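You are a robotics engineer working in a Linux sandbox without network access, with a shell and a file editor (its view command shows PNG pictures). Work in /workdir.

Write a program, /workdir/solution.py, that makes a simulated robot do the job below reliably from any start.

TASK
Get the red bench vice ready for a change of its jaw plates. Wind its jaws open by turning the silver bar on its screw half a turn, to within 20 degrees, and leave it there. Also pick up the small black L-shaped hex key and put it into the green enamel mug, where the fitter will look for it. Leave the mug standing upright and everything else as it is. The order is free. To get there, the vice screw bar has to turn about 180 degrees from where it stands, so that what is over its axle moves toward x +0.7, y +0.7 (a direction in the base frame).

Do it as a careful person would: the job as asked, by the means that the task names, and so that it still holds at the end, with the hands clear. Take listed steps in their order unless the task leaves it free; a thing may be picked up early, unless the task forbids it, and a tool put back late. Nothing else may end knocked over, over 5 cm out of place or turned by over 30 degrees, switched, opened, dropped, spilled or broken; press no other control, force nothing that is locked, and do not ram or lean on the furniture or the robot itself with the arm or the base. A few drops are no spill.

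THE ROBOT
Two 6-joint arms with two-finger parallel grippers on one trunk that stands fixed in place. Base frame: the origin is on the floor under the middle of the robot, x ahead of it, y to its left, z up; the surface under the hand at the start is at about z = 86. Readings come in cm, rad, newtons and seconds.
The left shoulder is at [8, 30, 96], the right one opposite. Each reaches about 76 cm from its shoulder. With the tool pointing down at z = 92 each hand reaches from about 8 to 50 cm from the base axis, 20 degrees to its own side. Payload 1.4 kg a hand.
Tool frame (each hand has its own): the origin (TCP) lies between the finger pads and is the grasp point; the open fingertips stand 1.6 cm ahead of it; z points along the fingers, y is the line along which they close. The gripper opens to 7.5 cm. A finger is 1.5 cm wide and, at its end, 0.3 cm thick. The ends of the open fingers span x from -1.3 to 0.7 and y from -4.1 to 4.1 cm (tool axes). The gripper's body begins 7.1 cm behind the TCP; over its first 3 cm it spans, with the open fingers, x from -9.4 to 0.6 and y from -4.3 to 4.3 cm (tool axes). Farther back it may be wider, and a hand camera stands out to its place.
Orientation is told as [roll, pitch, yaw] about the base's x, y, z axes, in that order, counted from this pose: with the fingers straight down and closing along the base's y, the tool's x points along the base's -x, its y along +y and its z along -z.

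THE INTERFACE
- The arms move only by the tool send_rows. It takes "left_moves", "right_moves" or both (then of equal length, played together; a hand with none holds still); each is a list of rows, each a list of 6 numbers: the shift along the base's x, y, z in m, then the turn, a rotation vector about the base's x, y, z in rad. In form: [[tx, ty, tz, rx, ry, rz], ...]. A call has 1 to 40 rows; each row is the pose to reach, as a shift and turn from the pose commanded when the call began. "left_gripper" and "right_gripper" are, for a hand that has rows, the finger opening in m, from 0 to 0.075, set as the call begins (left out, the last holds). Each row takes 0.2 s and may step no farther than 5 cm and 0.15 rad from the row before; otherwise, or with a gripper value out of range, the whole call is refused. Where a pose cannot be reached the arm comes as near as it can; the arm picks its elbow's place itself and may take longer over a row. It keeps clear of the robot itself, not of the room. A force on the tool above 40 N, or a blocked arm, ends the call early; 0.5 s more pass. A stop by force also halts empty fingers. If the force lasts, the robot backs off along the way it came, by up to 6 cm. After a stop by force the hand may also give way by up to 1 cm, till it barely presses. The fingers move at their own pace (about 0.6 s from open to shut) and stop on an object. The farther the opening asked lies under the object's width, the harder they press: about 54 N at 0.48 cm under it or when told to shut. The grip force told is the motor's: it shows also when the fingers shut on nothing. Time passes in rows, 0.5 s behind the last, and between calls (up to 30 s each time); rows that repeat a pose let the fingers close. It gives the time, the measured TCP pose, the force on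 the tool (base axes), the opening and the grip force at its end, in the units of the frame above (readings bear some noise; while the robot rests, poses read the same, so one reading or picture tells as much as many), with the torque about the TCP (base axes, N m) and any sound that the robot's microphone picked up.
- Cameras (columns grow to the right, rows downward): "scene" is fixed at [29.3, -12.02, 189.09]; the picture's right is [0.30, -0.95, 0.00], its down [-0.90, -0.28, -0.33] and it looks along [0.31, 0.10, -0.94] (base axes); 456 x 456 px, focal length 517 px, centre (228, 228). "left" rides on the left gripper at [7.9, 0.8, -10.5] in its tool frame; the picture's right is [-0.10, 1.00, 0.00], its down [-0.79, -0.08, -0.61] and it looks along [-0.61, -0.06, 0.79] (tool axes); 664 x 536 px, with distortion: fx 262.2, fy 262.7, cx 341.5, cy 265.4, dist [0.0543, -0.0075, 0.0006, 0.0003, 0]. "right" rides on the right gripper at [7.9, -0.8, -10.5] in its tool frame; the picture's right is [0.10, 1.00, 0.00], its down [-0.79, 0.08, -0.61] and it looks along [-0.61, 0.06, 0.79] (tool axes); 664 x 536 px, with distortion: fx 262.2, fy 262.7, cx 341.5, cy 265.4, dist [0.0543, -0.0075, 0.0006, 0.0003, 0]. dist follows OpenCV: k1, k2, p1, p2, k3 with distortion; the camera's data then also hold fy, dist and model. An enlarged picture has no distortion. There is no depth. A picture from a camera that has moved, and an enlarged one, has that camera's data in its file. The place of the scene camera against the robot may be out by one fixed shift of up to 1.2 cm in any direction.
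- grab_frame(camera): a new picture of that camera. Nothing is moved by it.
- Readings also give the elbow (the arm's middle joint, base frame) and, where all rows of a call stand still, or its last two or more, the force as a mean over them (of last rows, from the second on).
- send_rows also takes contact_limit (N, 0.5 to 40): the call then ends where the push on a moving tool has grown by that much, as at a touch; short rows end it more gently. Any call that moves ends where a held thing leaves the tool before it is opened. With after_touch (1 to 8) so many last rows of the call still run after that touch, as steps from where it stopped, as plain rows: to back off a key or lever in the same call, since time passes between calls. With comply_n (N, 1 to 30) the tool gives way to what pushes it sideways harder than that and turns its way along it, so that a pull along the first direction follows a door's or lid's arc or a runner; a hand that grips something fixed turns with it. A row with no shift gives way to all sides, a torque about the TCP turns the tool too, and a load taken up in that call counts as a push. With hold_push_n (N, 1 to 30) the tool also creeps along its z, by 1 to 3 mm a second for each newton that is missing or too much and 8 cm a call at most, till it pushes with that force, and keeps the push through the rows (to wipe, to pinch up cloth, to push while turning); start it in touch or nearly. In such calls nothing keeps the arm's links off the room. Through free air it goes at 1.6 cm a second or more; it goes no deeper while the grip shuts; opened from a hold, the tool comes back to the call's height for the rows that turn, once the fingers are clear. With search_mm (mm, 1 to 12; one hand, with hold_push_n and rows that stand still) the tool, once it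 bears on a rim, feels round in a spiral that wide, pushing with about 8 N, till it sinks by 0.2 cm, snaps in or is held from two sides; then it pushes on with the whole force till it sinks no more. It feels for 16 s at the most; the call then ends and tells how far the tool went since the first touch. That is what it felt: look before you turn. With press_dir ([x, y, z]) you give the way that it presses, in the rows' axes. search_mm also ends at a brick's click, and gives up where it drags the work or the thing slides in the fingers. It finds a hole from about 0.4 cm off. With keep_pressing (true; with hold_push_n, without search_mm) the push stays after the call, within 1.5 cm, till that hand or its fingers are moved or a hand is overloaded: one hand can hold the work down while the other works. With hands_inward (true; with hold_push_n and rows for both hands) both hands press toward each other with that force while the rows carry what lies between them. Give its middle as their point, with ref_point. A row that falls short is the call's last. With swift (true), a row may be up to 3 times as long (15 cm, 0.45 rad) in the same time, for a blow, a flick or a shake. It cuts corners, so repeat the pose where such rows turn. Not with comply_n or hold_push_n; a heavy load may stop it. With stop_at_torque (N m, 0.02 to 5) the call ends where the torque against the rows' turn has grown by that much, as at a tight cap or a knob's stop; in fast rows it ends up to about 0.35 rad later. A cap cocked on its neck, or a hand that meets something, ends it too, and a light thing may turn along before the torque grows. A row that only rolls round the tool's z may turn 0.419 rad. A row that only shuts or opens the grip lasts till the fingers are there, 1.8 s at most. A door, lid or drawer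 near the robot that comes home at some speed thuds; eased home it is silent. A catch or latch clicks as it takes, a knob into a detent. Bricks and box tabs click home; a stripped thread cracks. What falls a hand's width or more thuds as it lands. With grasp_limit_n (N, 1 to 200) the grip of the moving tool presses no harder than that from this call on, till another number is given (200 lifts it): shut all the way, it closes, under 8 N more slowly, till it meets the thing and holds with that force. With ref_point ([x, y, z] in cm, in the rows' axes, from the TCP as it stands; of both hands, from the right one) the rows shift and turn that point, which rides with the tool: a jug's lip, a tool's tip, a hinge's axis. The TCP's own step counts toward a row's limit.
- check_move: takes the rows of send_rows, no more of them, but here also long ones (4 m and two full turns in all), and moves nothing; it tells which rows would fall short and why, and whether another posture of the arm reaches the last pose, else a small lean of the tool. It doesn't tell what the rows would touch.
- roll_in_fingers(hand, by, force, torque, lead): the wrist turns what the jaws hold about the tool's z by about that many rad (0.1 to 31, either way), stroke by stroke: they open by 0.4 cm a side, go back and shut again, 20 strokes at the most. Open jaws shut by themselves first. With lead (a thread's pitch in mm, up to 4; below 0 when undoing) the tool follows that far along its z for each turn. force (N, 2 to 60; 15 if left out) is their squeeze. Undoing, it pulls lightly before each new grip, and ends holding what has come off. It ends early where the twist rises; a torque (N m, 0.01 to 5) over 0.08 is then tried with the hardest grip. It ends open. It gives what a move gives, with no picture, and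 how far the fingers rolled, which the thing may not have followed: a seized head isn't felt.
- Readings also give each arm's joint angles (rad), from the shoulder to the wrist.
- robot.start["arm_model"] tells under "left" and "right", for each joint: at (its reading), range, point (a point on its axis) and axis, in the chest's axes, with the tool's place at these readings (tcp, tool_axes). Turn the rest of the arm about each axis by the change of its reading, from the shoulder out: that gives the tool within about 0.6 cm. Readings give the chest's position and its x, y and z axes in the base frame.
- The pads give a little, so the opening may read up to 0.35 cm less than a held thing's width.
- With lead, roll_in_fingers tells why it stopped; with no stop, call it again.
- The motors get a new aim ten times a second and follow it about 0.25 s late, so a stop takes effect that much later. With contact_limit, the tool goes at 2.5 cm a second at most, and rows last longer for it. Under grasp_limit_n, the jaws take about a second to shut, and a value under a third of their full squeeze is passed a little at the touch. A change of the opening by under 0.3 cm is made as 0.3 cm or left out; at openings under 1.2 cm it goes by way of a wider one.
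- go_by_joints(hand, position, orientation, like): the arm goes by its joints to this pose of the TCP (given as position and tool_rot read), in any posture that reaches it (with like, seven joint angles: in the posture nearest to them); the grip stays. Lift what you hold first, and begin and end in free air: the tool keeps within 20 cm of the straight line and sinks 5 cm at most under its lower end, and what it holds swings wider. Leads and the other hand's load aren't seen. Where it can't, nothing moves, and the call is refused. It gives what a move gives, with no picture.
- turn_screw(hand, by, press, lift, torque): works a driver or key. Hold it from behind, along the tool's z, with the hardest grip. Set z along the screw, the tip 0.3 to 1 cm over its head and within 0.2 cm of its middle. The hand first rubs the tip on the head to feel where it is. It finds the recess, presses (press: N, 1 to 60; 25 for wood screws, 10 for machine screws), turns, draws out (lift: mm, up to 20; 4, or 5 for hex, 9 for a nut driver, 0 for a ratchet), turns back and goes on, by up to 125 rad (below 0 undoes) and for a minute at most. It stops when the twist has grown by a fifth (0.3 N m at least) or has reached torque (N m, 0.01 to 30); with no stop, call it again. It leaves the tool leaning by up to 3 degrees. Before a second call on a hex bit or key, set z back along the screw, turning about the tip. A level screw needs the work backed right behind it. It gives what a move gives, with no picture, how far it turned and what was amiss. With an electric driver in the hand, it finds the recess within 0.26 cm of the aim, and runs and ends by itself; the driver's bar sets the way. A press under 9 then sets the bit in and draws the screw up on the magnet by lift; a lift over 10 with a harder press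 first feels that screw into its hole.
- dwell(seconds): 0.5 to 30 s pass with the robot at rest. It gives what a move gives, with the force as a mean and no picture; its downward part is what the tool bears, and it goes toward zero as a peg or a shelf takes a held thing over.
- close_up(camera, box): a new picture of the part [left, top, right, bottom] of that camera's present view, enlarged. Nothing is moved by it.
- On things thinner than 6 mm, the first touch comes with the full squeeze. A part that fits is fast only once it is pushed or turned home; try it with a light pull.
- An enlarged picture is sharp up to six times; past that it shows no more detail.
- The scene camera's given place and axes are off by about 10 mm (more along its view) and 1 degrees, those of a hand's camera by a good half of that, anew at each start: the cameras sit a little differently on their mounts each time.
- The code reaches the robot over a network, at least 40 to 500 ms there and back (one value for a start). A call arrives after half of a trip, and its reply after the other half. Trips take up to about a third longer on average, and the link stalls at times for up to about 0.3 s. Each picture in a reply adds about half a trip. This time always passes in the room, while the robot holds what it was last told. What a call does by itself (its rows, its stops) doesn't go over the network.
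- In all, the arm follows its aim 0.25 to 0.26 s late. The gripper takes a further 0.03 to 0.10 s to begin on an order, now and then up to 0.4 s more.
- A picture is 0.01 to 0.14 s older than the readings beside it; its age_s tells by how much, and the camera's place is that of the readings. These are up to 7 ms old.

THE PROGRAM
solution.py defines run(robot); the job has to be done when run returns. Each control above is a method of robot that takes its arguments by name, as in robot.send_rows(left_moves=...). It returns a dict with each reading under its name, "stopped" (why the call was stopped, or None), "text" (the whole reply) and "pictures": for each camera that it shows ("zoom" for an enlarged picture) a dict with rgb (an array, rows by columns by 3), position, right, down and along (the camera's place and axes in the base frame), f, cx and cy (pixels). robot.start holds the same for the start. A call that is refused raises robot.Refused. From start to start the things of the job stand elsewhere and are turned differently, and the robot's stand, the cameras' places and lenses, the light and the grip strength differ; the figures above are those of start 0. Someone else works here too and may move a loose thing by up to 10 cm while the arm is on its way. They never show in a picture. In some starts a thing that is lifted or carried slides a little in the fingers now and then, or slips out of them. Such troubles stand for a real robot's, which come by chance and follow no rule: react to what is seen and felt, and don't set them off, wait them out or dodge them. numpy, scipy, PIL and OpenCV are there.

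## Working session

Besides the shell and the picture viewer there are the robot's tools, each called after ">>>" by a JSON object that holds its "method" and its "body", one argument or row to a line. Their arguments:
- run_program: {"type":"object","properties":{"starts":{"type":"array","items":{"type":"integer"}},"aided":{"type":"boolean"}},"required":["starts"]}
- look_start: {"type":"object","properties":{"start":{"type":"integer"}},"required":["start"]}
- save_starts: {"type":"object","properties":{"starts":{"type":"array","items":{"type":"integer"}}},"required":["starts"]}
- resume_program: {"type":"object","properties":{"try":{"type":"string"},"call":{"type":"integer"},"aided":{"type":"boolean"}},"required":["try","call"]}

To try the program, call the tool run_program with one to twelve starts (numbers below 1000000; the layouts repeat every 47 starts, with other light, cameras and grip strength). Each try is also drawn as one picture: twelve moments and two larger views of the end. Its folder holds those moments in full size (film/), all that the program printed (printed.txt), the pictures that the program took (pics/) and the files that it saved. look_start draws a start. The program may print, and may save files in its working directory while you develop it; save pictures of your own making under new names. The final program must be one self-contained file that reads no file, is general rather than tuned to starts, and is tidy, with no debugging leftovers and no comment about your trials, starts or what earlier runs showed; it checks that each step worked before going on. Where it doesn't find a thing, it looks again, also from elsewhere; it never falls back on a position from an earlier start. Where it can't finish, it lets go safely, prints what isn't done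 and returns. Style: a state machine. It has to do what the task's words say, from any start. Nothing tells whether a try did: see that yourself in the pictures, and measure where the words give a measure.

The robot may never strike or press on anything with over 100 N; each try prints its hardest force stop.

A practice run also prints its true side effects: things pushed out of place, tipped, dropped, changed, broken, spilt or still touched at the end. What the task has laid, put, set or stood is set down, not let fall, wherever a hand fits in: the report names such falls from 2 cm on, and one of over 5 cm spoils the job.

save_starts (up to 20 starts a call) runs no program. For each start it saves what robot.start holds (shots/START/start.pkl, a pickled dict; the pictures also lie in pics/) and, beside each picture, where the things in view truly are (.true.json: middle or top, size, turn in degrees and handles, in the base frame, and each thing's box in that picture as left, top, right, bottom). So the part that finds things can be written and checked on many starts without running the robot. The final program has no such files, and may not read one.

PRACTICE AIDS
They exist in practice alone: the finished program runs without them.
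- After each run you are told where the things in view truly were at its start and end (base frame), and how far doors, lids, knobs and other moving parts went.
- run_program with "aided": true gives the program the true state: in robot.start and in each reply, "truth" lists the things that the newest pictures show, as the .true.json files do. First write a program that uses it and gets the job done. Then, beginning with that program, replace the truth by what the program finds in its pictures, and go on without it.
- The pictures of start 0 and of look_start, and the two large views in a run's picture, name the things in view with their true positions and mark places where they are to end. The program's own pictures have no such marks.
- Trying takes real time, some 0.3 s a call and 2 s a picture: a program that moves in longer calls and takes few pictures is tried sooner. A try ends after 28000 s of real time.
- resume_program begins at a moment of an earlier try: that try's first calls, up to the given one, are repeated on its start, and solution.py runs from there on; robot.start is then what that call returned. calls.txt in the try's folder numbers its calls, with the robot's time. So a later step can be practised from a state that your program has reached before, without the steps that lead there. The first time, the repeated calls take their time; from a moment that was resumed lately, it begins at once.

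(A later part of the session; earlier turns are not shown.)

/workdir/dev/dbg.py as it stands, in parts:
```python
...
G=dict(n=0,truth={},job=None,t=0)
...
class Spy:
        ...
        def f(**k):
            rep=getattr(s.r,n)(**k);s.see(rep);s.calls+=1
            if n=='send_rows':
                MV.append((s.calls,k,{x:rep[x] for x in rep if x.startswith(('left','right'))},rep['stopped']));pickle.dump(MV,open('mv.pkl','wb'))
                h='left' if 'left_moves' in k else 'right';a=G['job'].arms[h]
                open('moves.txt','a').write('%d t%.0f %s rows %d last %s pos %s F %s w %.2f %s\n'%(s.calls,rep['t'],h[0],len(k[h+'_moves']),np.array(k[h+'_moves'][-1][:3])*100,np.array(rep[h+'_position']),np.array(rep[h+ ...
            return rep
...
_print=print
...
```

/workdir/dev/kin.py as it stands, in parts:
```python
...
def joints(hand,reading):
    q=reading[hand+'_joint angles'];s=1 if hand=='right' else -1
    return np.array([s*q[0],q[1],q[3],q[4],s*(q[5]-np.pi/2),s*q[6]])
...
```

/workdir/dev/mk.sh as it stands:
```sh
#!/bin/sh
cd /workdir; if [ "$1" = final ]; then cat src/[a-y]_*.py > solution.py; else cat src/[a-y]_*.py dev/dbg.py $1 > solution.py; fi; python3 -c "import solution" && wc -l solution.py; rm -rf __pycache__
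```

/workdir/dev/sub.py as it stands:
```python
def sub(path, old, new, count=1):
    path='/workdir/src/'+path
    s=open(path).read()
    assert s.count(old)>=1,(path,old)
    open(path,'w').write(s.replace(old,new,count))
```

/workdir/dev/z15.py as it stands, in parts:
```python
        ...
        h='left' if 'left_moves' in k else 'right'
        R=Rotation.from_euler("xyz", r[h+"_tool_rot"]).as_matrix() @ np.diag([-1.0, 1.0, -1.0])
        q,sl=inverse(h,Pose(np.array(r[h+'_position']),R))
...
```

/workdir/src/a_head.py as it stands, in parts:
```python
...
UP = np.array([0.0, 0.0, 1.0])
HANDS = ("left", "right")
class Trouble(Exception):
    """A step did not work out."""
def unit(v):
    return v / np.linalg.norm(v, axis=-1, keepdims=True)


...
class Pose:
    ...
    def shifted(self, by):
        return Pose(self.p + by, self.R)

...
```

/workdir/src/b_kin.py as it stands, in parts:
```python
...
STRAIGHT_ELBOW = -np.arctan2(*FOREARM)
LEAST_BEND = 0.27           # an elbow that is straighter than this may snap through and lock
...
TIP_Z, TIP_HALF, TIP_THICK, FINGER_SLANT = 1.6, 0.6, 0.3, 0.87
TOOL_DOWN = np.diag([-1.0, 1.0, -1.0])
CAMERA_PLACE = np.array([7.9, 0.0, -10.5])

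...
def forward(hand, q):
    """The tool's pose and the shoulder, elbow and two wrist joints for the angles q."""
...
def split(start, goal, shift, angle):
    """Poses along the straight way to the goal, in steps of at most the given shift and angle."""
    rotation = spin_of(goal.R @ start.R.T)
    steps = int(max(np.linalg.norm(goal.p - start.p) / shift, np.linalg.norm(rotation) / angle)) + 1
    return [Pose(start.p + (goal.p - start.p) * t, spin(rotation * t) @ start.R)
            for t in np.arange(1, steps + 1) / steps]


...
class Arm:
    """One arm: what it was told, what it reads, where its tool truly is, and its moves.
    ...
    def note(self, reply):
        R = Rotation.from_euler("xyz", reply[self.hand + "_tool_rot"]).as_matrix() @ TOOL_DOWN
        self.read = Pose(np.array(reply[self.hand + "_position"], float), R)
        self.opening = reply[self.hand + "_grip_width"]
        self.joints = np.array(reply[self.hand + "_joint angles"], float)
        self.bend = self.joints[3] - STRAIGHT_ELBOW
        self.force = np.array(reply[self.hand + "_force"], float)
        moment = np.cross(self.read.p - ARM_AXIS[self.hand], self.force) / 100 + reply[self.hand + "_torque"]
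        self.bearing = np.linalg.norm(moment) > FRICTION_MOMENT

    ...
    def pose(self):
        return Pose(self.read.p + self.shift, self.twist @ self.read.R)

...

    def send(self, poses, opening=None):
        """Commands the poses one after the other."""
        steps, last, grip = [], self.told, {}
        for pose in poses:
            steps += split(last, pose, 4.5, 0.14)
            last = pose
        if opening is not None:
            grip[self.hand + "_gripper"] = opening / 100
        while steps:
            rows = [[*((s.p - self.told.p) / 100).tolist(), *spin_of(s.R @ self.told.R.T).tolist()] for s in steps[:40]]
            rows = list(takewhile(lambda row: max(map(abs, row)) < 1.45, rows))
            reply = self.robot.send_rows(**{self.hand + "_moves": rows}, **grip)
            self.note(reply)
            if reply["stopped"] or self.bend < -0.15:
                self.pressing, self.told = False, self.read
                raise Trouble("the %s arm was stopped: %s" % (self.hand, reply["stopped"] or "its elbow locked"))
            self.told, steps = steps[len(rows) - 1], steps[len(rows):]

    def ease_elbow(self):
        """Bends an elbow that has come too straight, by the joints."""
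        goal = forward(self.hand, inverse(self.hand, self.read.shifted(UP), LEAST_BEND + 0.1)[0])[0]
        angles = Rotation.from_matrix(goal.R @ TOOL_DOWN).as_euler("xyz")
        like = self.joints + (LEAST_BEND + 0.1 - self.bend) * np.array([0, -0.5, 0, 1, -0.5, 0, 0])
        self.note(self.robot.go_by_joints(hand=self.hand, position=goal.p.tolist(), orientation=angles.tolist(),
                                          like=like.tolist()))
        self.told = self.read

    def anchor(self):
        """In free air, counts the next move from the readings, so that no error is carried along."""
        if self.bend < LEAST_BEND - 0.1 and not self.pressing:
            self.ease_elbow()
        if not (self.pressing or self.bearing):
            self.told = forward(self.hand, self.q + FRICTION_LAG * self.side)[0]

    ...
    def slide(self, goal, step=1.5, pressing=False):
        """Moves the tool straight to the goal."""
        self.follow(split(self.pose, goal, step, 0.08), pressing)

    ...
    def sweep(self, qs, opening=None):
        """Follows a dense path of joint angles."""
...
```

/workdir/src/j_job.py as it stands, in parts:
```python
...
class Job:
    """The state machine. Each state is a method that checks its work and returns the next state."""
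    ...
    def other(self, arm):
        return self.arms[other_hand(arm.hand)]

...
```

```bash
cd /workdir/dev && cat > _e.py <<'E'
from sub import sub
s=open('/workdir/src/b_kin.py').read()
a=s.index('    def ease_elbow');b=s.index('    def anchor')
s=s[:a]+'''    def ease_elbow(self):
        """Bends a straight or locked elbow the right way: the arm stretches out, then draws in while it sinks."""
        _, (shoulder, _, wrist, _) = forward(self.hand, self.q)
        out, start = unit(wrist - shoulder), self.read
        self.send([start.shifted(far * out + high * UP) for far, high in ((1, 2.5), (1.5, 3), (1, 3), (0, 1.5), (-0.8, 0.5))])

'''+s[b:]
open('/workdir/src/b_kin.py','w').write(s)
sub('b_kin.py','''        self.joints = np.array(reply[self.hand + "_joint angles"], float)
        self.bend = self.joints[3] - STRAIGHT_ELBOW
''','''        self.bend = reply[self.hand + "_joint angles"][3] - STRAIGHT_ELBOW
''')
sub('b_kin.py','''            if reply["stopped"] or self.bend < -0.15:
                self.pressing, self.told = False, self.read
                raise Trouble("the %s arm was stopped: %s" % (self.hand, reply["stopped"] or "its elbow locked"))
            self.told, steps = steps[len(rows) - 1], steps[len(rows):]
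''','''            if reply["stopped"]:
                self.pressing, self.told = False, self.read
                raise Trouble("the %s arm was stopped: %s" % (self.hand, reply["stopped"]))
            self.told, steps = steps[len(rows) - 1], steps[len(rows):]
            if self.bend < -0.15:
                self.pressing = False
                raise Trouble("the %s elbow has locked" % self.hand)
''')
sub('b_kin.py','''TOOL_DOWN = np.diag([-1.0, 1.0, -1.0])
''','')
sub('b_kin.py','@ TOOL_DOWN','@ np.diag([-1.0, 1.0, -1.0])')
E
python3 _e.py; cd ..; cat > dev/exp3.py <<'E'
def run(robot):
    job=Job.__new__(Job);robot=Spy(robot);job.arms={h:Arm(robot,h) for h in HANDS};G['job']=job
    a=job.arms['right'];_print(a.bend,a.read.p,a.q)
    def t(n,f):
        try:f()
        except Trouble as e:_print(e)
        _print(n,'%.2f'%a.bend,a.read.p,a.q)
    t('ease',a.ease_elbow)
    t('back',lambda:a.slide(a.pose.shifted(np.array([-6,0,0.]))))
    for b in (0.27,0.2,0.12,0.05):
        q=np.array([0.9,0.8,0.24+b,0.9,0.5,0.0])
        t('go%.2f'%b,lambda:a.sweep(np.linspace(a.q,q,41)))
        t('up',lambda:a.sweep(np.linspace(a.q,a.q+np.array([0,-0.2,0,0,0,0]),41)))
        t('in',lambda:a.sweep(np.linspace(a.q,q+np.array([0,-0.4,0.6,0,0,0]),41)))
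E
dev/mk.sh dev/exp3.py
```

```text
2075 solution.py
```

>>> {"method": "resume_program", "body": {
  "try": "026_start109",
  "call": 76
}}

```text
start 109: the program ran to its end; ended at 190 s after 14 calls; force stops 0; side effects: none; picture: runs/030_start109/film.png
truly, at the start (base frame, cm): vice screw bar middle [47.0, 10.0, 90.6], turned to 0.0 degrees (shut 0.0, open 200.0); hex key middle [55.9, -10.9, 87.0], turned -6.0 degrees; mug top [77.2, -11.3, 86.4], turned 145.0 degrees; hardness sample middle [55.9, -11.0, 86.7], turned 0.0 degrees; vice jaw middle [54.5, 10.0, 93.0], slid to 0.0 (shut 0.0, open 8.0); shop rag middle [74.5, -27.0, 86.3], its own corners [[69.0, -35.4, 86.1], [69.6, -35.4, 86.3], [69.6, -35.1, 86.4], [69.1, -34.7, 86.6]], 27% lying open; swarf-coated parallel middle [61.5, -63.0, 87.2], turned -94.0 degrees; drills drawer middle [71.8, -10.0, 73.1], slid to 0.0 (shut 0.0, open 41.6); enamel mug middle [76.0, -10.4, 90.0], turned 145.0 degrees; swarf-coated parallel middle [68.5, -63.0, 87.2], turned -86.0 degrees
truly, at the end (base frame, cm): vice screw bar middle [47.0, 10.0, 90.6], turned to 0.0 degrees (shut 0.0, open 200.0); hex key middle [75.9, -11.0, 91.1], turned 57.0 degrees; mug top [77.2, -11.3, 86.4], turned 144.0 degrees; vice jaw middle [54.5, 10.0, 93.0], slid to 0.0 (shut 0.0, open 8.0); hardness sample middle [55.9, -11.0, 86.7], turned 0.0 degrees; hardened punch middle [81.9, 10.0, 88.5], turned 0.0 degrees; enamel mug middle [76.0, -10.4, 90.0], turned 144.0 degrees; drills drawer middle [71.8, -10.0, 73.1], slid to 0.0 (shut 0.0, open 41.6)
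truly, parts that move: vice screw bar turns from 0 (shut) to 200 (open) degrees: 0 at the start, 0 to 0 on the way, 0 at the end; vice jaw slides from 0 (shut) to 80 (open) mm: 0 at the start, 0 to 0 on the way, 0 at the end; drills drawer slides from 0 (shut) to 416 (open) mm: 0 at the start, 0 to 0 on the way, 0 at the end
-0.23317100786017309 [45.24 18.36 95.27] [1.14 1.25 0.46 0.48 1.22 0.01]
the right elbow has locked
ease -0.23 [45.24 18.36 95.27] [1.14 1.25 0.46 0.48 1.22 0.01]
the right elbow has locked
back -0.23 [45.24 18.36 95.27] [1.14 1.25 0.46 0.48 1.22 0.01]
the right elbow has locked
go0.27 -0.23 [45.24 18.36 95.27] [1.14 1.25 0.46 0.48 1.22 0.01]
the right elbow has locked
up -0.23 [45.24 18.36 95.27] [1.14 1.25 0.46 0.48 1.22 0.01]
the right elbow has locked
in -0.23 [45.24 18.36 95.27] [1.14 1.25 0.46 0.48 1.22 0.01]
the right elbow has locked
go0.20 -0.23 [45.24 18.36 95.27] [1.14 1.25 0.46 0.48 1.22 0.01]
the right elbow has locked
up -0.23 [45.24 18.36 95.27] [1.14 1.25 0.46 0.48 1.22 0.01]
the right elbow has locked
in -0.23 [45.24 18.36 95.27] [1.14 1.25 0.46 0.48 1.22 0.01]
the right elbow has locked
go0.12 -0.23 [45.24 18.36 95.27] [1.14 1.25 0.46 0.48 1.22 0.01]
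the right elbow has locked
up -0.23 [45.24 18.36 95.27] [1.14 1.25 0.46 0.48 1.22 0.01]
the right elbow has locked
in -0.23 [45.24 18.36 95.27] [1.14 1.25 0.46 0.48 1.22 0.01]
the right elbow has locked
go0.05 -0.23 [45.24 18.36 95.27] [1.14 1.25 0.46 0.48 1.22 0.01]
the right elbow has locked
up -0.23 [45.24 18.36 95.27] [1.14 1.25 0.46 0.48 1.22 0.01]
the right elbow has locked
in -0.23 [45.24 18.36 95.27] [1.14 1.25 0.46 0.48 1.22 0.01]
```

```bash
cd /workdir; cat runs/030_start109/moves.txt | head -3; cat > dev/exp3.py <<'E'
def run(robot):
    job=Job.__new__(Job);robot=Spy(robot);job.arms={h:Arm(robot,h) for h in HANDS};G['job']=job
    a=job.arms['right'];_print(a.bend,a.read.p,a.q)
    _, (shoulder, _, wrist, _) = forward(a.hand, a.q);out=unit(wrist-shoulder)
    def txt(r):return [l for l in r['text'].split('\n') if not l.startswith(('left_','right_','chest','t:'))]
    def m(n,v,k=3):
        rows=[[*(v*(i+1)/k/100).tolist(),0,0,0] for i in range(k)]
        c=robot.check_move(right_moves=rows)
        r=robot.send_rows(right_moves=rows);a.note(r)
        _print(n,'%.2f'%a.bend,a.read.p,np.array(r['right_joint angles']),txt(r),'CHECK',c['text'][:300])
    m('out',2*out);m('out',2*out);m('up',3*UP);m('indown',-1*out-1.5*UP);m('in',-2*out)
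E
dev/mk.sh dev/exp3.py
```

```text
1 t164 r rows 5 last [-0.33 -0.71  0.34] pos [45.24 18.36 95.27] F [-2.  -8.  -3.4] w 0.00 
2 t166 r rows 5 last [0. 0. 0.] pos [45.24 18.36 95.27] F [-1.6 -6.3 -3.2] w 0.00 
3 t168 r rows 5 last [0. 0. 0.] pos [45.24 18.36 95.27] F [-1.3 -7.1 -3.1] w 0.00 
2072 solution.py
```

>>> {"method": "resume_program", "body": {
  "try": "026_start109",
  "call": 76
}}

```text
start 109: the program ran to its end; ended at 173 s after 10 calls; force stops 0; side effects: none; picture: runs/031_start109/film.png
truly, at the start (base frame, cm): vice screw bar middle [47.0, 10.0, 90.6], turned to 0.0 degrees (shut 0.0, open 200.0); hex key middle [55.9, -10.9, 87.0], turned -6.0 degrees; mug top [77.2, -11.3, 86.4], turned 145.0 degrees; hardness sample middle [55.9, -11.0, 86.7], turned 0.0 degrees; vice jaw middle [54.5, 10.0, 93.0], slid to 0.0 (shut 0.0, open 8.0); shop rag middle [74.5, -27.0, 86.3], its own corners [[69.0, -35.4, 86.1], [69.6, -35.4, 86.3], [69.6, -35.1, 86.4], [69.1, -34.7, 86.6]], 27% lying open; swarf-coated parallel middle [61.5, -63.0, 87.2], turned -94.0 degrees; drills drawer middle [71.8, -10.0, 73.1], slid to 0.0 (shut 0.0, open 41.6); enamel mug middle [76.0, -10.4, 90.0], turned 145.0 degrees; swarf-coated parallel middle [68.5, -63.0, 87.2], turned -86.0 degrees
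truly, at the end (base frame, cm): vice screw bar middle [47.0, 10.0, 90.6], turned to 0.0 degrees (shut 0.0, open 200.0); hex key middle [75.9, -11.0, 91.1], turned 57.0 degrees; mug top [77.2, -11.3, 86.4], turned 144.0 degrees; vice jaw middle [54.5, 10.0, 93.0], slid to 0.0 (shut 0.0, open 8.0); hardness sample middle [55.9, -11.0, 86.7], turned 0.0 degrees; hardened punch middle [81.9, 10.0, 88.5], turned 0.0 degrees; enamel mug middle [76.0, -10.4, 90.0], turned 144.0 degrees; drills drawer middle [71.8, -10.0, 73.1], slid to 0.0 (shut 0.0, open 41.6)
truly, parts that move: vice screw bar turns from 0 (shut) to 200 (open) degrees: 0 at the start, 0 to 0 on the way, 0 at the end; vice jaw slides from 0 (shut) to 80 (open) mm: 0 at the start, 0 to 0 on the way, 0 at the end; drills drawer slides from 0 (shut) to 416 (open) mm: 0 at the start, 0 to 0 on the way, 0 at the end
-0.23317100786017309 [45.24 18.36 95.27] [1.14 1.25 0.46 0.48 1.22 0.01]
out -0.23 [45.24 18.36 95.27] [1.14 1.48 0.   0.01 0.71 2.79 0.01] ["right joints allow a turn about the tool's z of: [2.618, -1.396]"] CHECK every row is in reach
out -0.23 [45.78 19.19 95.55] [ 1.14  1.49  0.    0.01  0.62  2.77 -0.05] ["right joints allow a turn about the tool's z of: [2.618, -1.396]"] CHECK every row is in reach
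up -0.24 [47.32 21.11 96.7 ] [ 1.13  1.5   0.    0.    0.4   2.69 -0.24] ["right joints allow a turn about the tool's z of: [2.618, -1.396]"] CHECK every row is in reach
indown -0.23 [47.31 21.11 96.57] [ 1.13  1.5   0.    0.01  0.4   2.69 -0.24] ["right joints allow a turn about the tool's z of: [2.618, -1.396]"] CHECK every row is in reach
in -0.23 [47.27 21.16 96.52] [ 1.13  1.5   0.    0.01  0.4   2.69 -0.24] ["right joints allow a turn about the tool's z of: [0.0, -0.175]", 'stops so far: 1', 'stopped in row 3 (right hand): the arm was blocked; the commanded pose is now the measured one'] CHECK every row is in reach
```

```bash
cd /workdir; cat > dev/exp3.py <<'E'
def run(robot):
    job=Job.__new__(Job);robot=Spy(robot);job.arms={h:Arm(robot,h) for h in HANDS};G['job']=job
    a=job.arms['right'];_print(a.bend,a.read.p,a.q)
    def t(n,f):
        try:f()
        except Trouble as e:_print(e)
        _print(n,'%.2f'%a.bend,a.read.p.round(1))
    t('ease',a.ease_elbow)
    if a.bend<0:return
    t('back',lambda:a.slide(a.pose.shifted(np.array([-6,0,0.]))))
    for b in (0.27,0.2,0.12,0.05):
        q=np.array([0.9,0.8,0.24+b,0.9,0.5,0.0])
        t('go%.2f'%b,lambda:a.sweep(np.linspace(a.q,q,41)))
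        t('up',lambda:a.sweep(np.linspace(a.q,a.q+np.array([0,-0.2,0,0,0,0]),41)))
        t('in',lambda:a.sweep(np.linspace(a.q,q+np.array([0,-0.4,0.6,0,0,0]),41)))
E
dev/mk.sh dev/exp3.py
```

```text
2076 solution.py
```

>>> {"method": "resume_program", "body": {
  "try": "026_start109",
  "call": 77
}}

```text
start 109: the program ran to its end; ended at 167 s after 1 calls; force stops 0; side effects: none; picture: runs/032_start109/film.png
truly, at the start (base frame, cm): vice screw bar middle [47.0, 10.0, 90.6], turned to 0.0 degrees (shut 0.0, open 200.0); hex key middle [55.9, -10.9, 87.0], turned -6.0 degrees; mug top [77.2, -11.3, 86.4], turned 145.0 degrees; hardness sample middle [55.9, -11.0, 86.7], turned 0.0 degrees; vice jaw middle [54.5, 10.0, 93.0], slid to 0.0 (shut 0.0, open 8.0); shop rag middle [74.5, -27.0, 86.3], its own corners [[69.0, -35.4, 86.1], [69.6, -35.4, 86.3], [69.6, -35.1, 86.4], [69.1, -34.7, 86.6]], 27% lying open; swarf-coated parallel middle [61.5, -63.0, 87.2], turned -94.0 degrees; drills drawer middle [71.8, -10.0, 73.1], slid to 0.0 (shut 0.0, open 41.6); enamel mug middle [76.0, -10.4, 90.0], turned 145.0 degrees; swarf-coated parallel middle [68.5, -63.0, 87.2], turned -86.0 degrees
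truly, at the end (base frame, cm): vice screw bar middle [47.0, 10.0, 90.6], turned to 0.0 degrees (shut 0.0, open 200.0); hex key middle [75.9, -11.0, 91.1], turned 57.0 degrees; mug top [77.2, -11.3, 86.4], turned 144.0 degrees; vice jaw middle [54.5, 10.0, 93.0], slid to 0.0 (shut 0.0, open 8.0); hardness sample middle [55.9, -11.0, 86.7], turned 0.0 degrees; hardened punch middle [81.9, 10.0, 88.5], turned 0.0 degrees; enamel mug middle [76.0, -10.4, 90.0], turned 144.0 degrees; drills drawer middle [71.8, -10.0, 73.1], slid to 0.0 (shut 0.0, open 41.6)
truly, parts that move: vice screw bar turns from 0 (shut) to 200 (open) degrees: 0 at the start, 0 to 0 on the way, 0 at the end; vice jaw slides from 0 (shut) to 80 (open) mm: 0 at the start, 0 to 0 on the way, 0 at the end; drills drawer slides from 0 (shut) to 416 (open) mm: 0 at the start, 0 to 0 on the way, 0 at the end
-0.23017100786017308 [46.07 18.78 94.53] [ 1.13  1.27  0.47  0.42  1.19 -0.01]
ease -0.09 [46.1 18.9 94.2]
```

```bash
cd /workdir; cat > dev/exp3.py <<'E'
def run(robot):
    job=Job.__new__(Job);robot=Spy(robot);job.arms={h:Arm(robot,h) for h in HANDS};G['job']=job
    a=job.arms['right'];_print(a.bend,a.read.p,a.q)
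    _, (shoulder, _, wrist, _) = forward(a.hand, a.q);out=unit(wrist-shoulder)
    def txt(r):return [l for l in r['text'].split('\n') if not l.startswith(('left_','right_','chest','t:','right joints'))]
    def m(n,v,k=3):
        rows=[[*(v*(i+1)/k/100).tolist(),0,0,0] for i in range(k)]
        r=robot.send_rows(right_moves=rows);a.note(r)
        _print(n,r['t'],'%.2f'%a.bend,a.read.p,txt(r))
    m('out',1*out);m('up',3*UP);m('up',3*UP);m('indown',-1*out-3*UP);m('indown',-1*out-1*UP);m('in',-2*out)
    _print(sorted(G['reply']))
    def t(n,f):
        try:f()
        except Trouble as e:_print(e)
        _print(n,'%.2f'%a.bend,a.read.p.round(1),txt(G['reply']))
    a.ease_elbow=lambda:None
    if a.bend<0:return
    for b in (0.27,0.2,0.12,0.05):
        q=np.array([0.9,0.8,0.24+b,0.9,0.5,0.0])
        t('go%.2f'%b,lambda:a.sweep(np.linspace(a.q,q,41)))
        t('up',lambda:a.sweep(np.linspace(a.q,a.q+np.array([0,-0.2,0,0,0,0]),41)))
        t('in',lambda:a.sweep(np.linspace(a.q,q+np.array([0,-0.4,0.6,0,0,0]),41)))
E
dev/mk.sh dev/exp3.py
```

```text
2083 solution.py
```

>>> {"method": "resume_program", "body": {
  "try": "026_start109",
  "call": 77
}}

```text
start 109: the program ran to its end; ended at 197 s after 18 calls; force stops 0; side effects: none; picture: runs/033_start109/film.png
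truly, at the start (base frame, cm): vice screw bar middle [47.0, 10.0, 90.6], turned to 0.0 degrees (shut 0.0, open 200.0); hex key middle [55.9, -10.9, 87.0], turned -6.0 degrees; mug top [77.2, -11.3, 86.4], turned 145.0 degrees; hardness sample middle [55.9, -11.0, 86.7], turned 0.0 degrees; vice jaw middle [54.5, 10.0, 93.0], slid to 0.0 (shut 0.0, open 8.0); shop rag middle [74.5, -27.0, 86.3], its own corners [[69.0, -35.4, 86.1], [69.6, -35.4, 86.3], [69.6, -35.1, 86.4], [69.1, -34.7, 86.6]], 27% lying open; swarf-coated parallel middle [61.5, -63.0, 87.2], turned -94.0 degrees; drills drawer middle [71.8, -10.0, 73.1], slid to 0.0 (shut 0.0, open 41.6); enamel mug middle [76.0, -10.4, 90.0], turned 145.0 degrees; swarf-coated parallel middle [68.5, -63.0, 87.2], turned -86.0 degrees
truly, at the end (base frame, cm): vice screw bar middle [47.0, 10.0, 90.6], turned to 4.4 degrees (shut 0.0, open 200.0); hex key middle [75.9, -11.0, 91.1], turned 57.0 degrees; mug top [77.2, -11.3, 86.4], turned 144.0 degrees; vice jaw middle [54.4, 10.0, 93.0], slid to 0.01 (shut 0.0, open 8.0); hardness sample middle [55.9, -11.0, 86.7], turned 0.0 degrees
truly, parts that move: vice screw bar turns from 0 (shut) to 200 (open) degrees: 0 at the start, 0 to 4.4 on the way, 4.4 at the end; vice jaw slides from 0 (shut) to 80 (open) mm: 0 at the start, 0 to 0.1 on the way, 0.1 at the end; drills drawer slides from 0 (shut) to 416 (open) mm: 0 at the start, 0 to 0 on the way, 0 at the end
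-0.23017100786017308 [46.07 18.78 94.53] [ 1.13  1.27  0.47  0.42  1.19 -0.01]
out 167.2 -0.08 [46.17 19.01 93.56] ['right hand out of reach, approached as far as the arm can: row 2 (row 2: the arm is stretched; short by 0.3 cm and 0.0 rad)', 'stops so far: 1']
up 168.4 -0.00 [46.18 18.98 94.78] ['right hand out of reach, approached as far as the arm can: row 2 (row 2: the arm is stretched; short by 0.8 cm and 0.0 rad)', 'stops so far: 1']
up 169.8 0.01 [46.13 18.81 95.41] ['right hand out of reach, approached as far as the arm can: row 2 (row 2: the arm is stretched; short by 1.1 cm and 0.0 rad)', 'stops so far: 1']
indown 171.3 0.47 [45.69 17.92 92.84] ['stops so far: 1']
indown 172.8 0.63 [45.39 17.33 92.51] ['stops so far: 1']
in 174.3 0.86 [44.66 15.83 92.45] ['stops so far: 1']
['chest axes', 'chest position', 'left_elbow', 'left_force', 'left_grasp_force', 'left_grip_width', 'left_joint angles', 'left_position', 'left_tool_rot', 'left_torque', 'pictures', "right joints allow a turn about the tool's z of", 'right_elbow', 'right_force', 'right_grasp_force', 'right_grip_width', 'right_joint angles', 'right_position', 'right_tool_rot', 'right_torque', 'stopped', 'stops so far', 't', 'text']
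go0.27 0.36 [ 48.2  10.  108.6] ['stops so far: 1']
up 0.32 [ 45.9   7.  120.2] ['stops so far: 1']
in 0.86 [ 42.    2.5 108.6] ['stops so far: 1']
go0.20 0.24 [ 48.2  10.5 113.3] ['stops so far: 1']
up 0.22 [ 45.6   7.1 123.6] ['stops so far: 1']
in 0.78 [ 42.6   3.4 110.7] ['stops so far: 1']
go0.12 0.19 [ 48.3  10.4 115.7] ['stops so far: 1']
up 0.10 [ 45.3   6.6 126.6] ['stops so far: 1']
in 0.72 [ 43.    3.9 113. ] ['stops so far: 1']
go0.05 0.04 [ 48.4  10.7 117.8] ['stops so far: 1']
up 0.10 [ 45.3   6.6 128. ] ['stops so far: 1']
in 0.66 [ 42.9   3.6 116.8] ['stops so far: 1']
```

```bash
cd /workdir/dev && cat > _e.py <<'E'
from sub import sub
s=open('/workdir/src/b_kin.py').read()
a=s.index('    def ease_elbow');b=s.index('    def anchor')
s=s[:a]+'''    def ease_elbow(self):
        """Bends a straight or locked elbow the right way: the arm stretches out, then draws in while it sinks."""
        _, (shoulder, _, wrist, _) = forward(self.hand, self.q)
        for far, high in ((0.6, 1.5), (0.3, 1.5), (-2.0, -2.0)):
            self.send([self.read.shifted(far * unit(wrist - shoulder) + high * UP)])

'''+s[b:]
open('/workdir/src/b_kin.py','w').write(s)
sub('b_kin.py','if self.bend < LEAST_BEND - 0.1 and not self.pressing:','if self.bend < 0.03 and not self.pressing:')
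sub('b_kin.py','''            self.told, steps = steps[len(rows) - 1], steps[len(rows):]
''','''            self.told, steps = steps[len(rows) - 1], steps[len(rows):]
            if "out of reach" in reply["text"]:
                self.told = self.read
                if len(rows) > 1 and np.linalg.norm(last.p - self.read.p) > 2.5:
                    raise Trouble("the %s arm fell short" % self.hand)
''')
E
python3 _e.py; cd ..;  cat > dev/exp3.py <<'E'
def run(robot):
    job=Job.__new__(Job);robot=Spy(robot);job.arms={h:Arm(robot,h) for h in HANDS};G['job']=job
    a=job.arms['right'];_print(a.bend,a.read.p,a.q)
    def t(n,f):
        try:f()
        except Trouble as e:_print(e)
        _print(n,'%.2f'%a.bend,a.read.p.round(1))
    t('ease',a.ease_elbow)
    if a.bend<0:return
    t('back',lambda:a.slide(a.pose.shifted(np.array([-6,0,0.]))))
E
dev/mk.sh dev/exp3.py
```

```text
2075 solution.py
```

>>> {"method": "resume_program", "body": {
  "try": "026_start109",
  "call": 77
}}

```text
start 109: the program ran to its end; ended at 169 s after 3 calls; force stops 0; side effects: none; picture: runs/034_start109/film.png
truly, at the start (base frame, cm): vice screw bar middle [47.0, 10.0, 90.6], turned to 0.0 degrees (shut 0.0, open 200.0); hex key middle [55.9, -10.9, 87.0], turned -6.0 degrees; mug top [77.2, -11.3, 86.4], turned 145.0 degrees; hardness sample middle [55.9, -11.0, 86.7], turned 0.0 degrees; vice jaw middle [54.5, 10.0, 93.0], slid to 0.0 (shut 0.0, open 8.0); shop rag middle [74.5, -27.0, 86.3], its own corners [[69.0, -35.4, 86.1], [69.6, -35.4, 86.3], [69.6, -35.1, 86.4], [69.1, -34.7, 86.6]], 27% lying open; swarf-coated parallel middle [61.5, -63.0, 87.2], turned -94.0 degrees; drills drawer middle [71.8, -10.0, 73.1], slid to 0.0 (shut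 0.0, open 41.6); enamel mug middle [76.0, -10.4, 90.0], turned 145.0 degrees; swarf-coated parallel middle [68.5, -63.0, 87.2], turned -86.0 degrees
truly, at the end (base frame, cm): vice screw bar middle [47.0, 10.0, 90.6], turned to 0.0 degrees (shut 0.0, open 200.0); hex key middle [75.9, -11.0, 91.1], turned 57.0 degrees; mug top [77.2, -11.3, 86.4], turned 144.0 degrees; vice jaw middle [54.5, 10.0, 93.0], slid to 0.0 (shut 0.0, open 8.0); hardness sample middle [55.9, -11.0, 86.7], turned 0.0 degrees; hardened punch middle [81.9, 10.0, 88.5], turned 0.0 degrees; enamel mug middle [76.0, -10.4, 90.0], turned 144.0 degrees; drills drawer middle [71.8, -10.0, 73.1], slid to 0.0 (shut 0.0, open 41.6)
truly, parts that move: vice screw bar turns from 0 (shut) to 200 (open) degrees: 0 at the start, 0 to 0 on the way, 0 at the end; vice jaw slides from 0 (shut) to 80 (open) mm: 0 at the start, 0 to 0 on the way, 0 at the end; drills drawer slides from 0 (shut) to 416 (open) mm: 0 at the start, 0 to 0 on the way, 0 at the end
-0.23017100786017308 [46.07 18.78 94.53] [ 1.13  1.27  0.47  0.42  1.19 -0.01]
the right elbow has locked
ease -0.22 [45.6 17.9 94.8]
```

```bash
cd /workdir/dev && cat > _e.py <<'E'
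from sub import sub
sub('b_kin.py','''        for far, high in ((0.6, 1.5), (0.3, 1.5), (-2.0, -2.0)):
            self.send([self.read.shifted(far * unit(wrist - shoulder) + high * UP)])
''','''        for far, high in ((1, 1), (0, 3), (0, 3), (-1, -3)):
            self.send(split(self.read, self.read.shifted(far * unit(wrist - shoulder) + high * UP), 1.1, 0.1), True)
''')
sub('b_kin.py','''                if len(rows) > 1 and np.linalg''','''                if not stretching and np.linalg''')
sub('b_kin.py','''    def send(self, poses, opening=None):
        """Commands the poses one after the other."""''','''    def send(self, poses, opening=None, stretching=False):
        """Commands the poses one after the other; unless it is stretching, the arm has to get near the last."""''')
sub('b_kin.py','1.1, 0.1), True)','1.1, 0.1), stretching=True)')
E
python3 _e.py; cd ..; dev/mk.sh dev/exp3.py
```

```text
2075 solution.py
```

>>> {"method": "resume_program", "body": {
  "try": "026_start109",
  "call": 77
}}

```text
start 109: the program ran to its end; ended at 174 s after 5 calls; force stops 0; side effects: none; picture: runs/035_start109/film.png
truly, at the start (base frame, cm): vice screw bar middle [47.0, 10.0, 90.6], turned to 0.0 degrees (shut 0.0, open 200.0); hex key middle [55.9, -10.9, 87.0], turned -6.0 degrees; mug top [77.2, -11.3, 86.4], turned 145.0 degrees; hardness sample middle [55.9, -11.0, 86.7], turned 0.0 degrees; vice jaw middle [54.5, 10.0, 93.0], slid to 0.0 (shut 0.0, open 8.0); shop rag middle [74.5, -27.0, 86.3], its own corners [[69.0, -35.4, 86.1], [69.6, -35.4, 86.3], [69.6, -35.1, 86.4], [69.1, -34.7, 86.6]], 27% lying open; swarf-coated parallel middle [61.5, -63.0, 87.2], turned -94.0 degrees; drills drawer middle [71.8, -10.0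, 73.1], slid to 0.0 (shut 0.0, open 41.6); enamel mug middle [76.0, -10.4, 90.0], turned 145.0 degrees; swarf-coated parallel middle [68.5, -63.0, 87.2], turned -86.0 degrees
truly, at the end (base frame, cm): vice screw bar middle [47.0, 10.0, 90.6], turned to 0.0 degrees (shut 0.0, open 200.0); hex key middle [75.9, -11.0, 91.1], turned 57.0 degrees; mug top [77.2, -11.3, 86.4], turned 144.0 degrees; vice jaw middle [54.5, 10.0, 93.0], slid to 0.0 (shut 0.0, open 8.0); hardness sample middle [55.9, -11.0, 86.7], turned 0.0 degrees; hardened punch middle [81.9, 10.0, 88.5], turned 0.0 degrees
truly, parts that move: vice screw bar turns from 0 (shut) to 200 (open) degrees: 0 at the start, 0 to 0 on the way, 0 at the end; vice jaw slides from 0 (shut) to 80 (open) mm: 0 at the start, 0 to 0 on the way, 0 at the end; drills drawer slides from 0 (shut) to 416 (open) mm: 0 at the start, 0 to 0 on the way, 0 at the end
-0.23017100786017308 [46.07 18.78 94.53] [ 1.13  1.27  0.47  0.42  1.19 -0.01]
ease 0.49 [45.6 17.7 93. ]
back 0.69 [39.7 17.8 93.6]
```

```bash
cd /workdir; dev/mk.sh
```

```text
2065 solution.py
```

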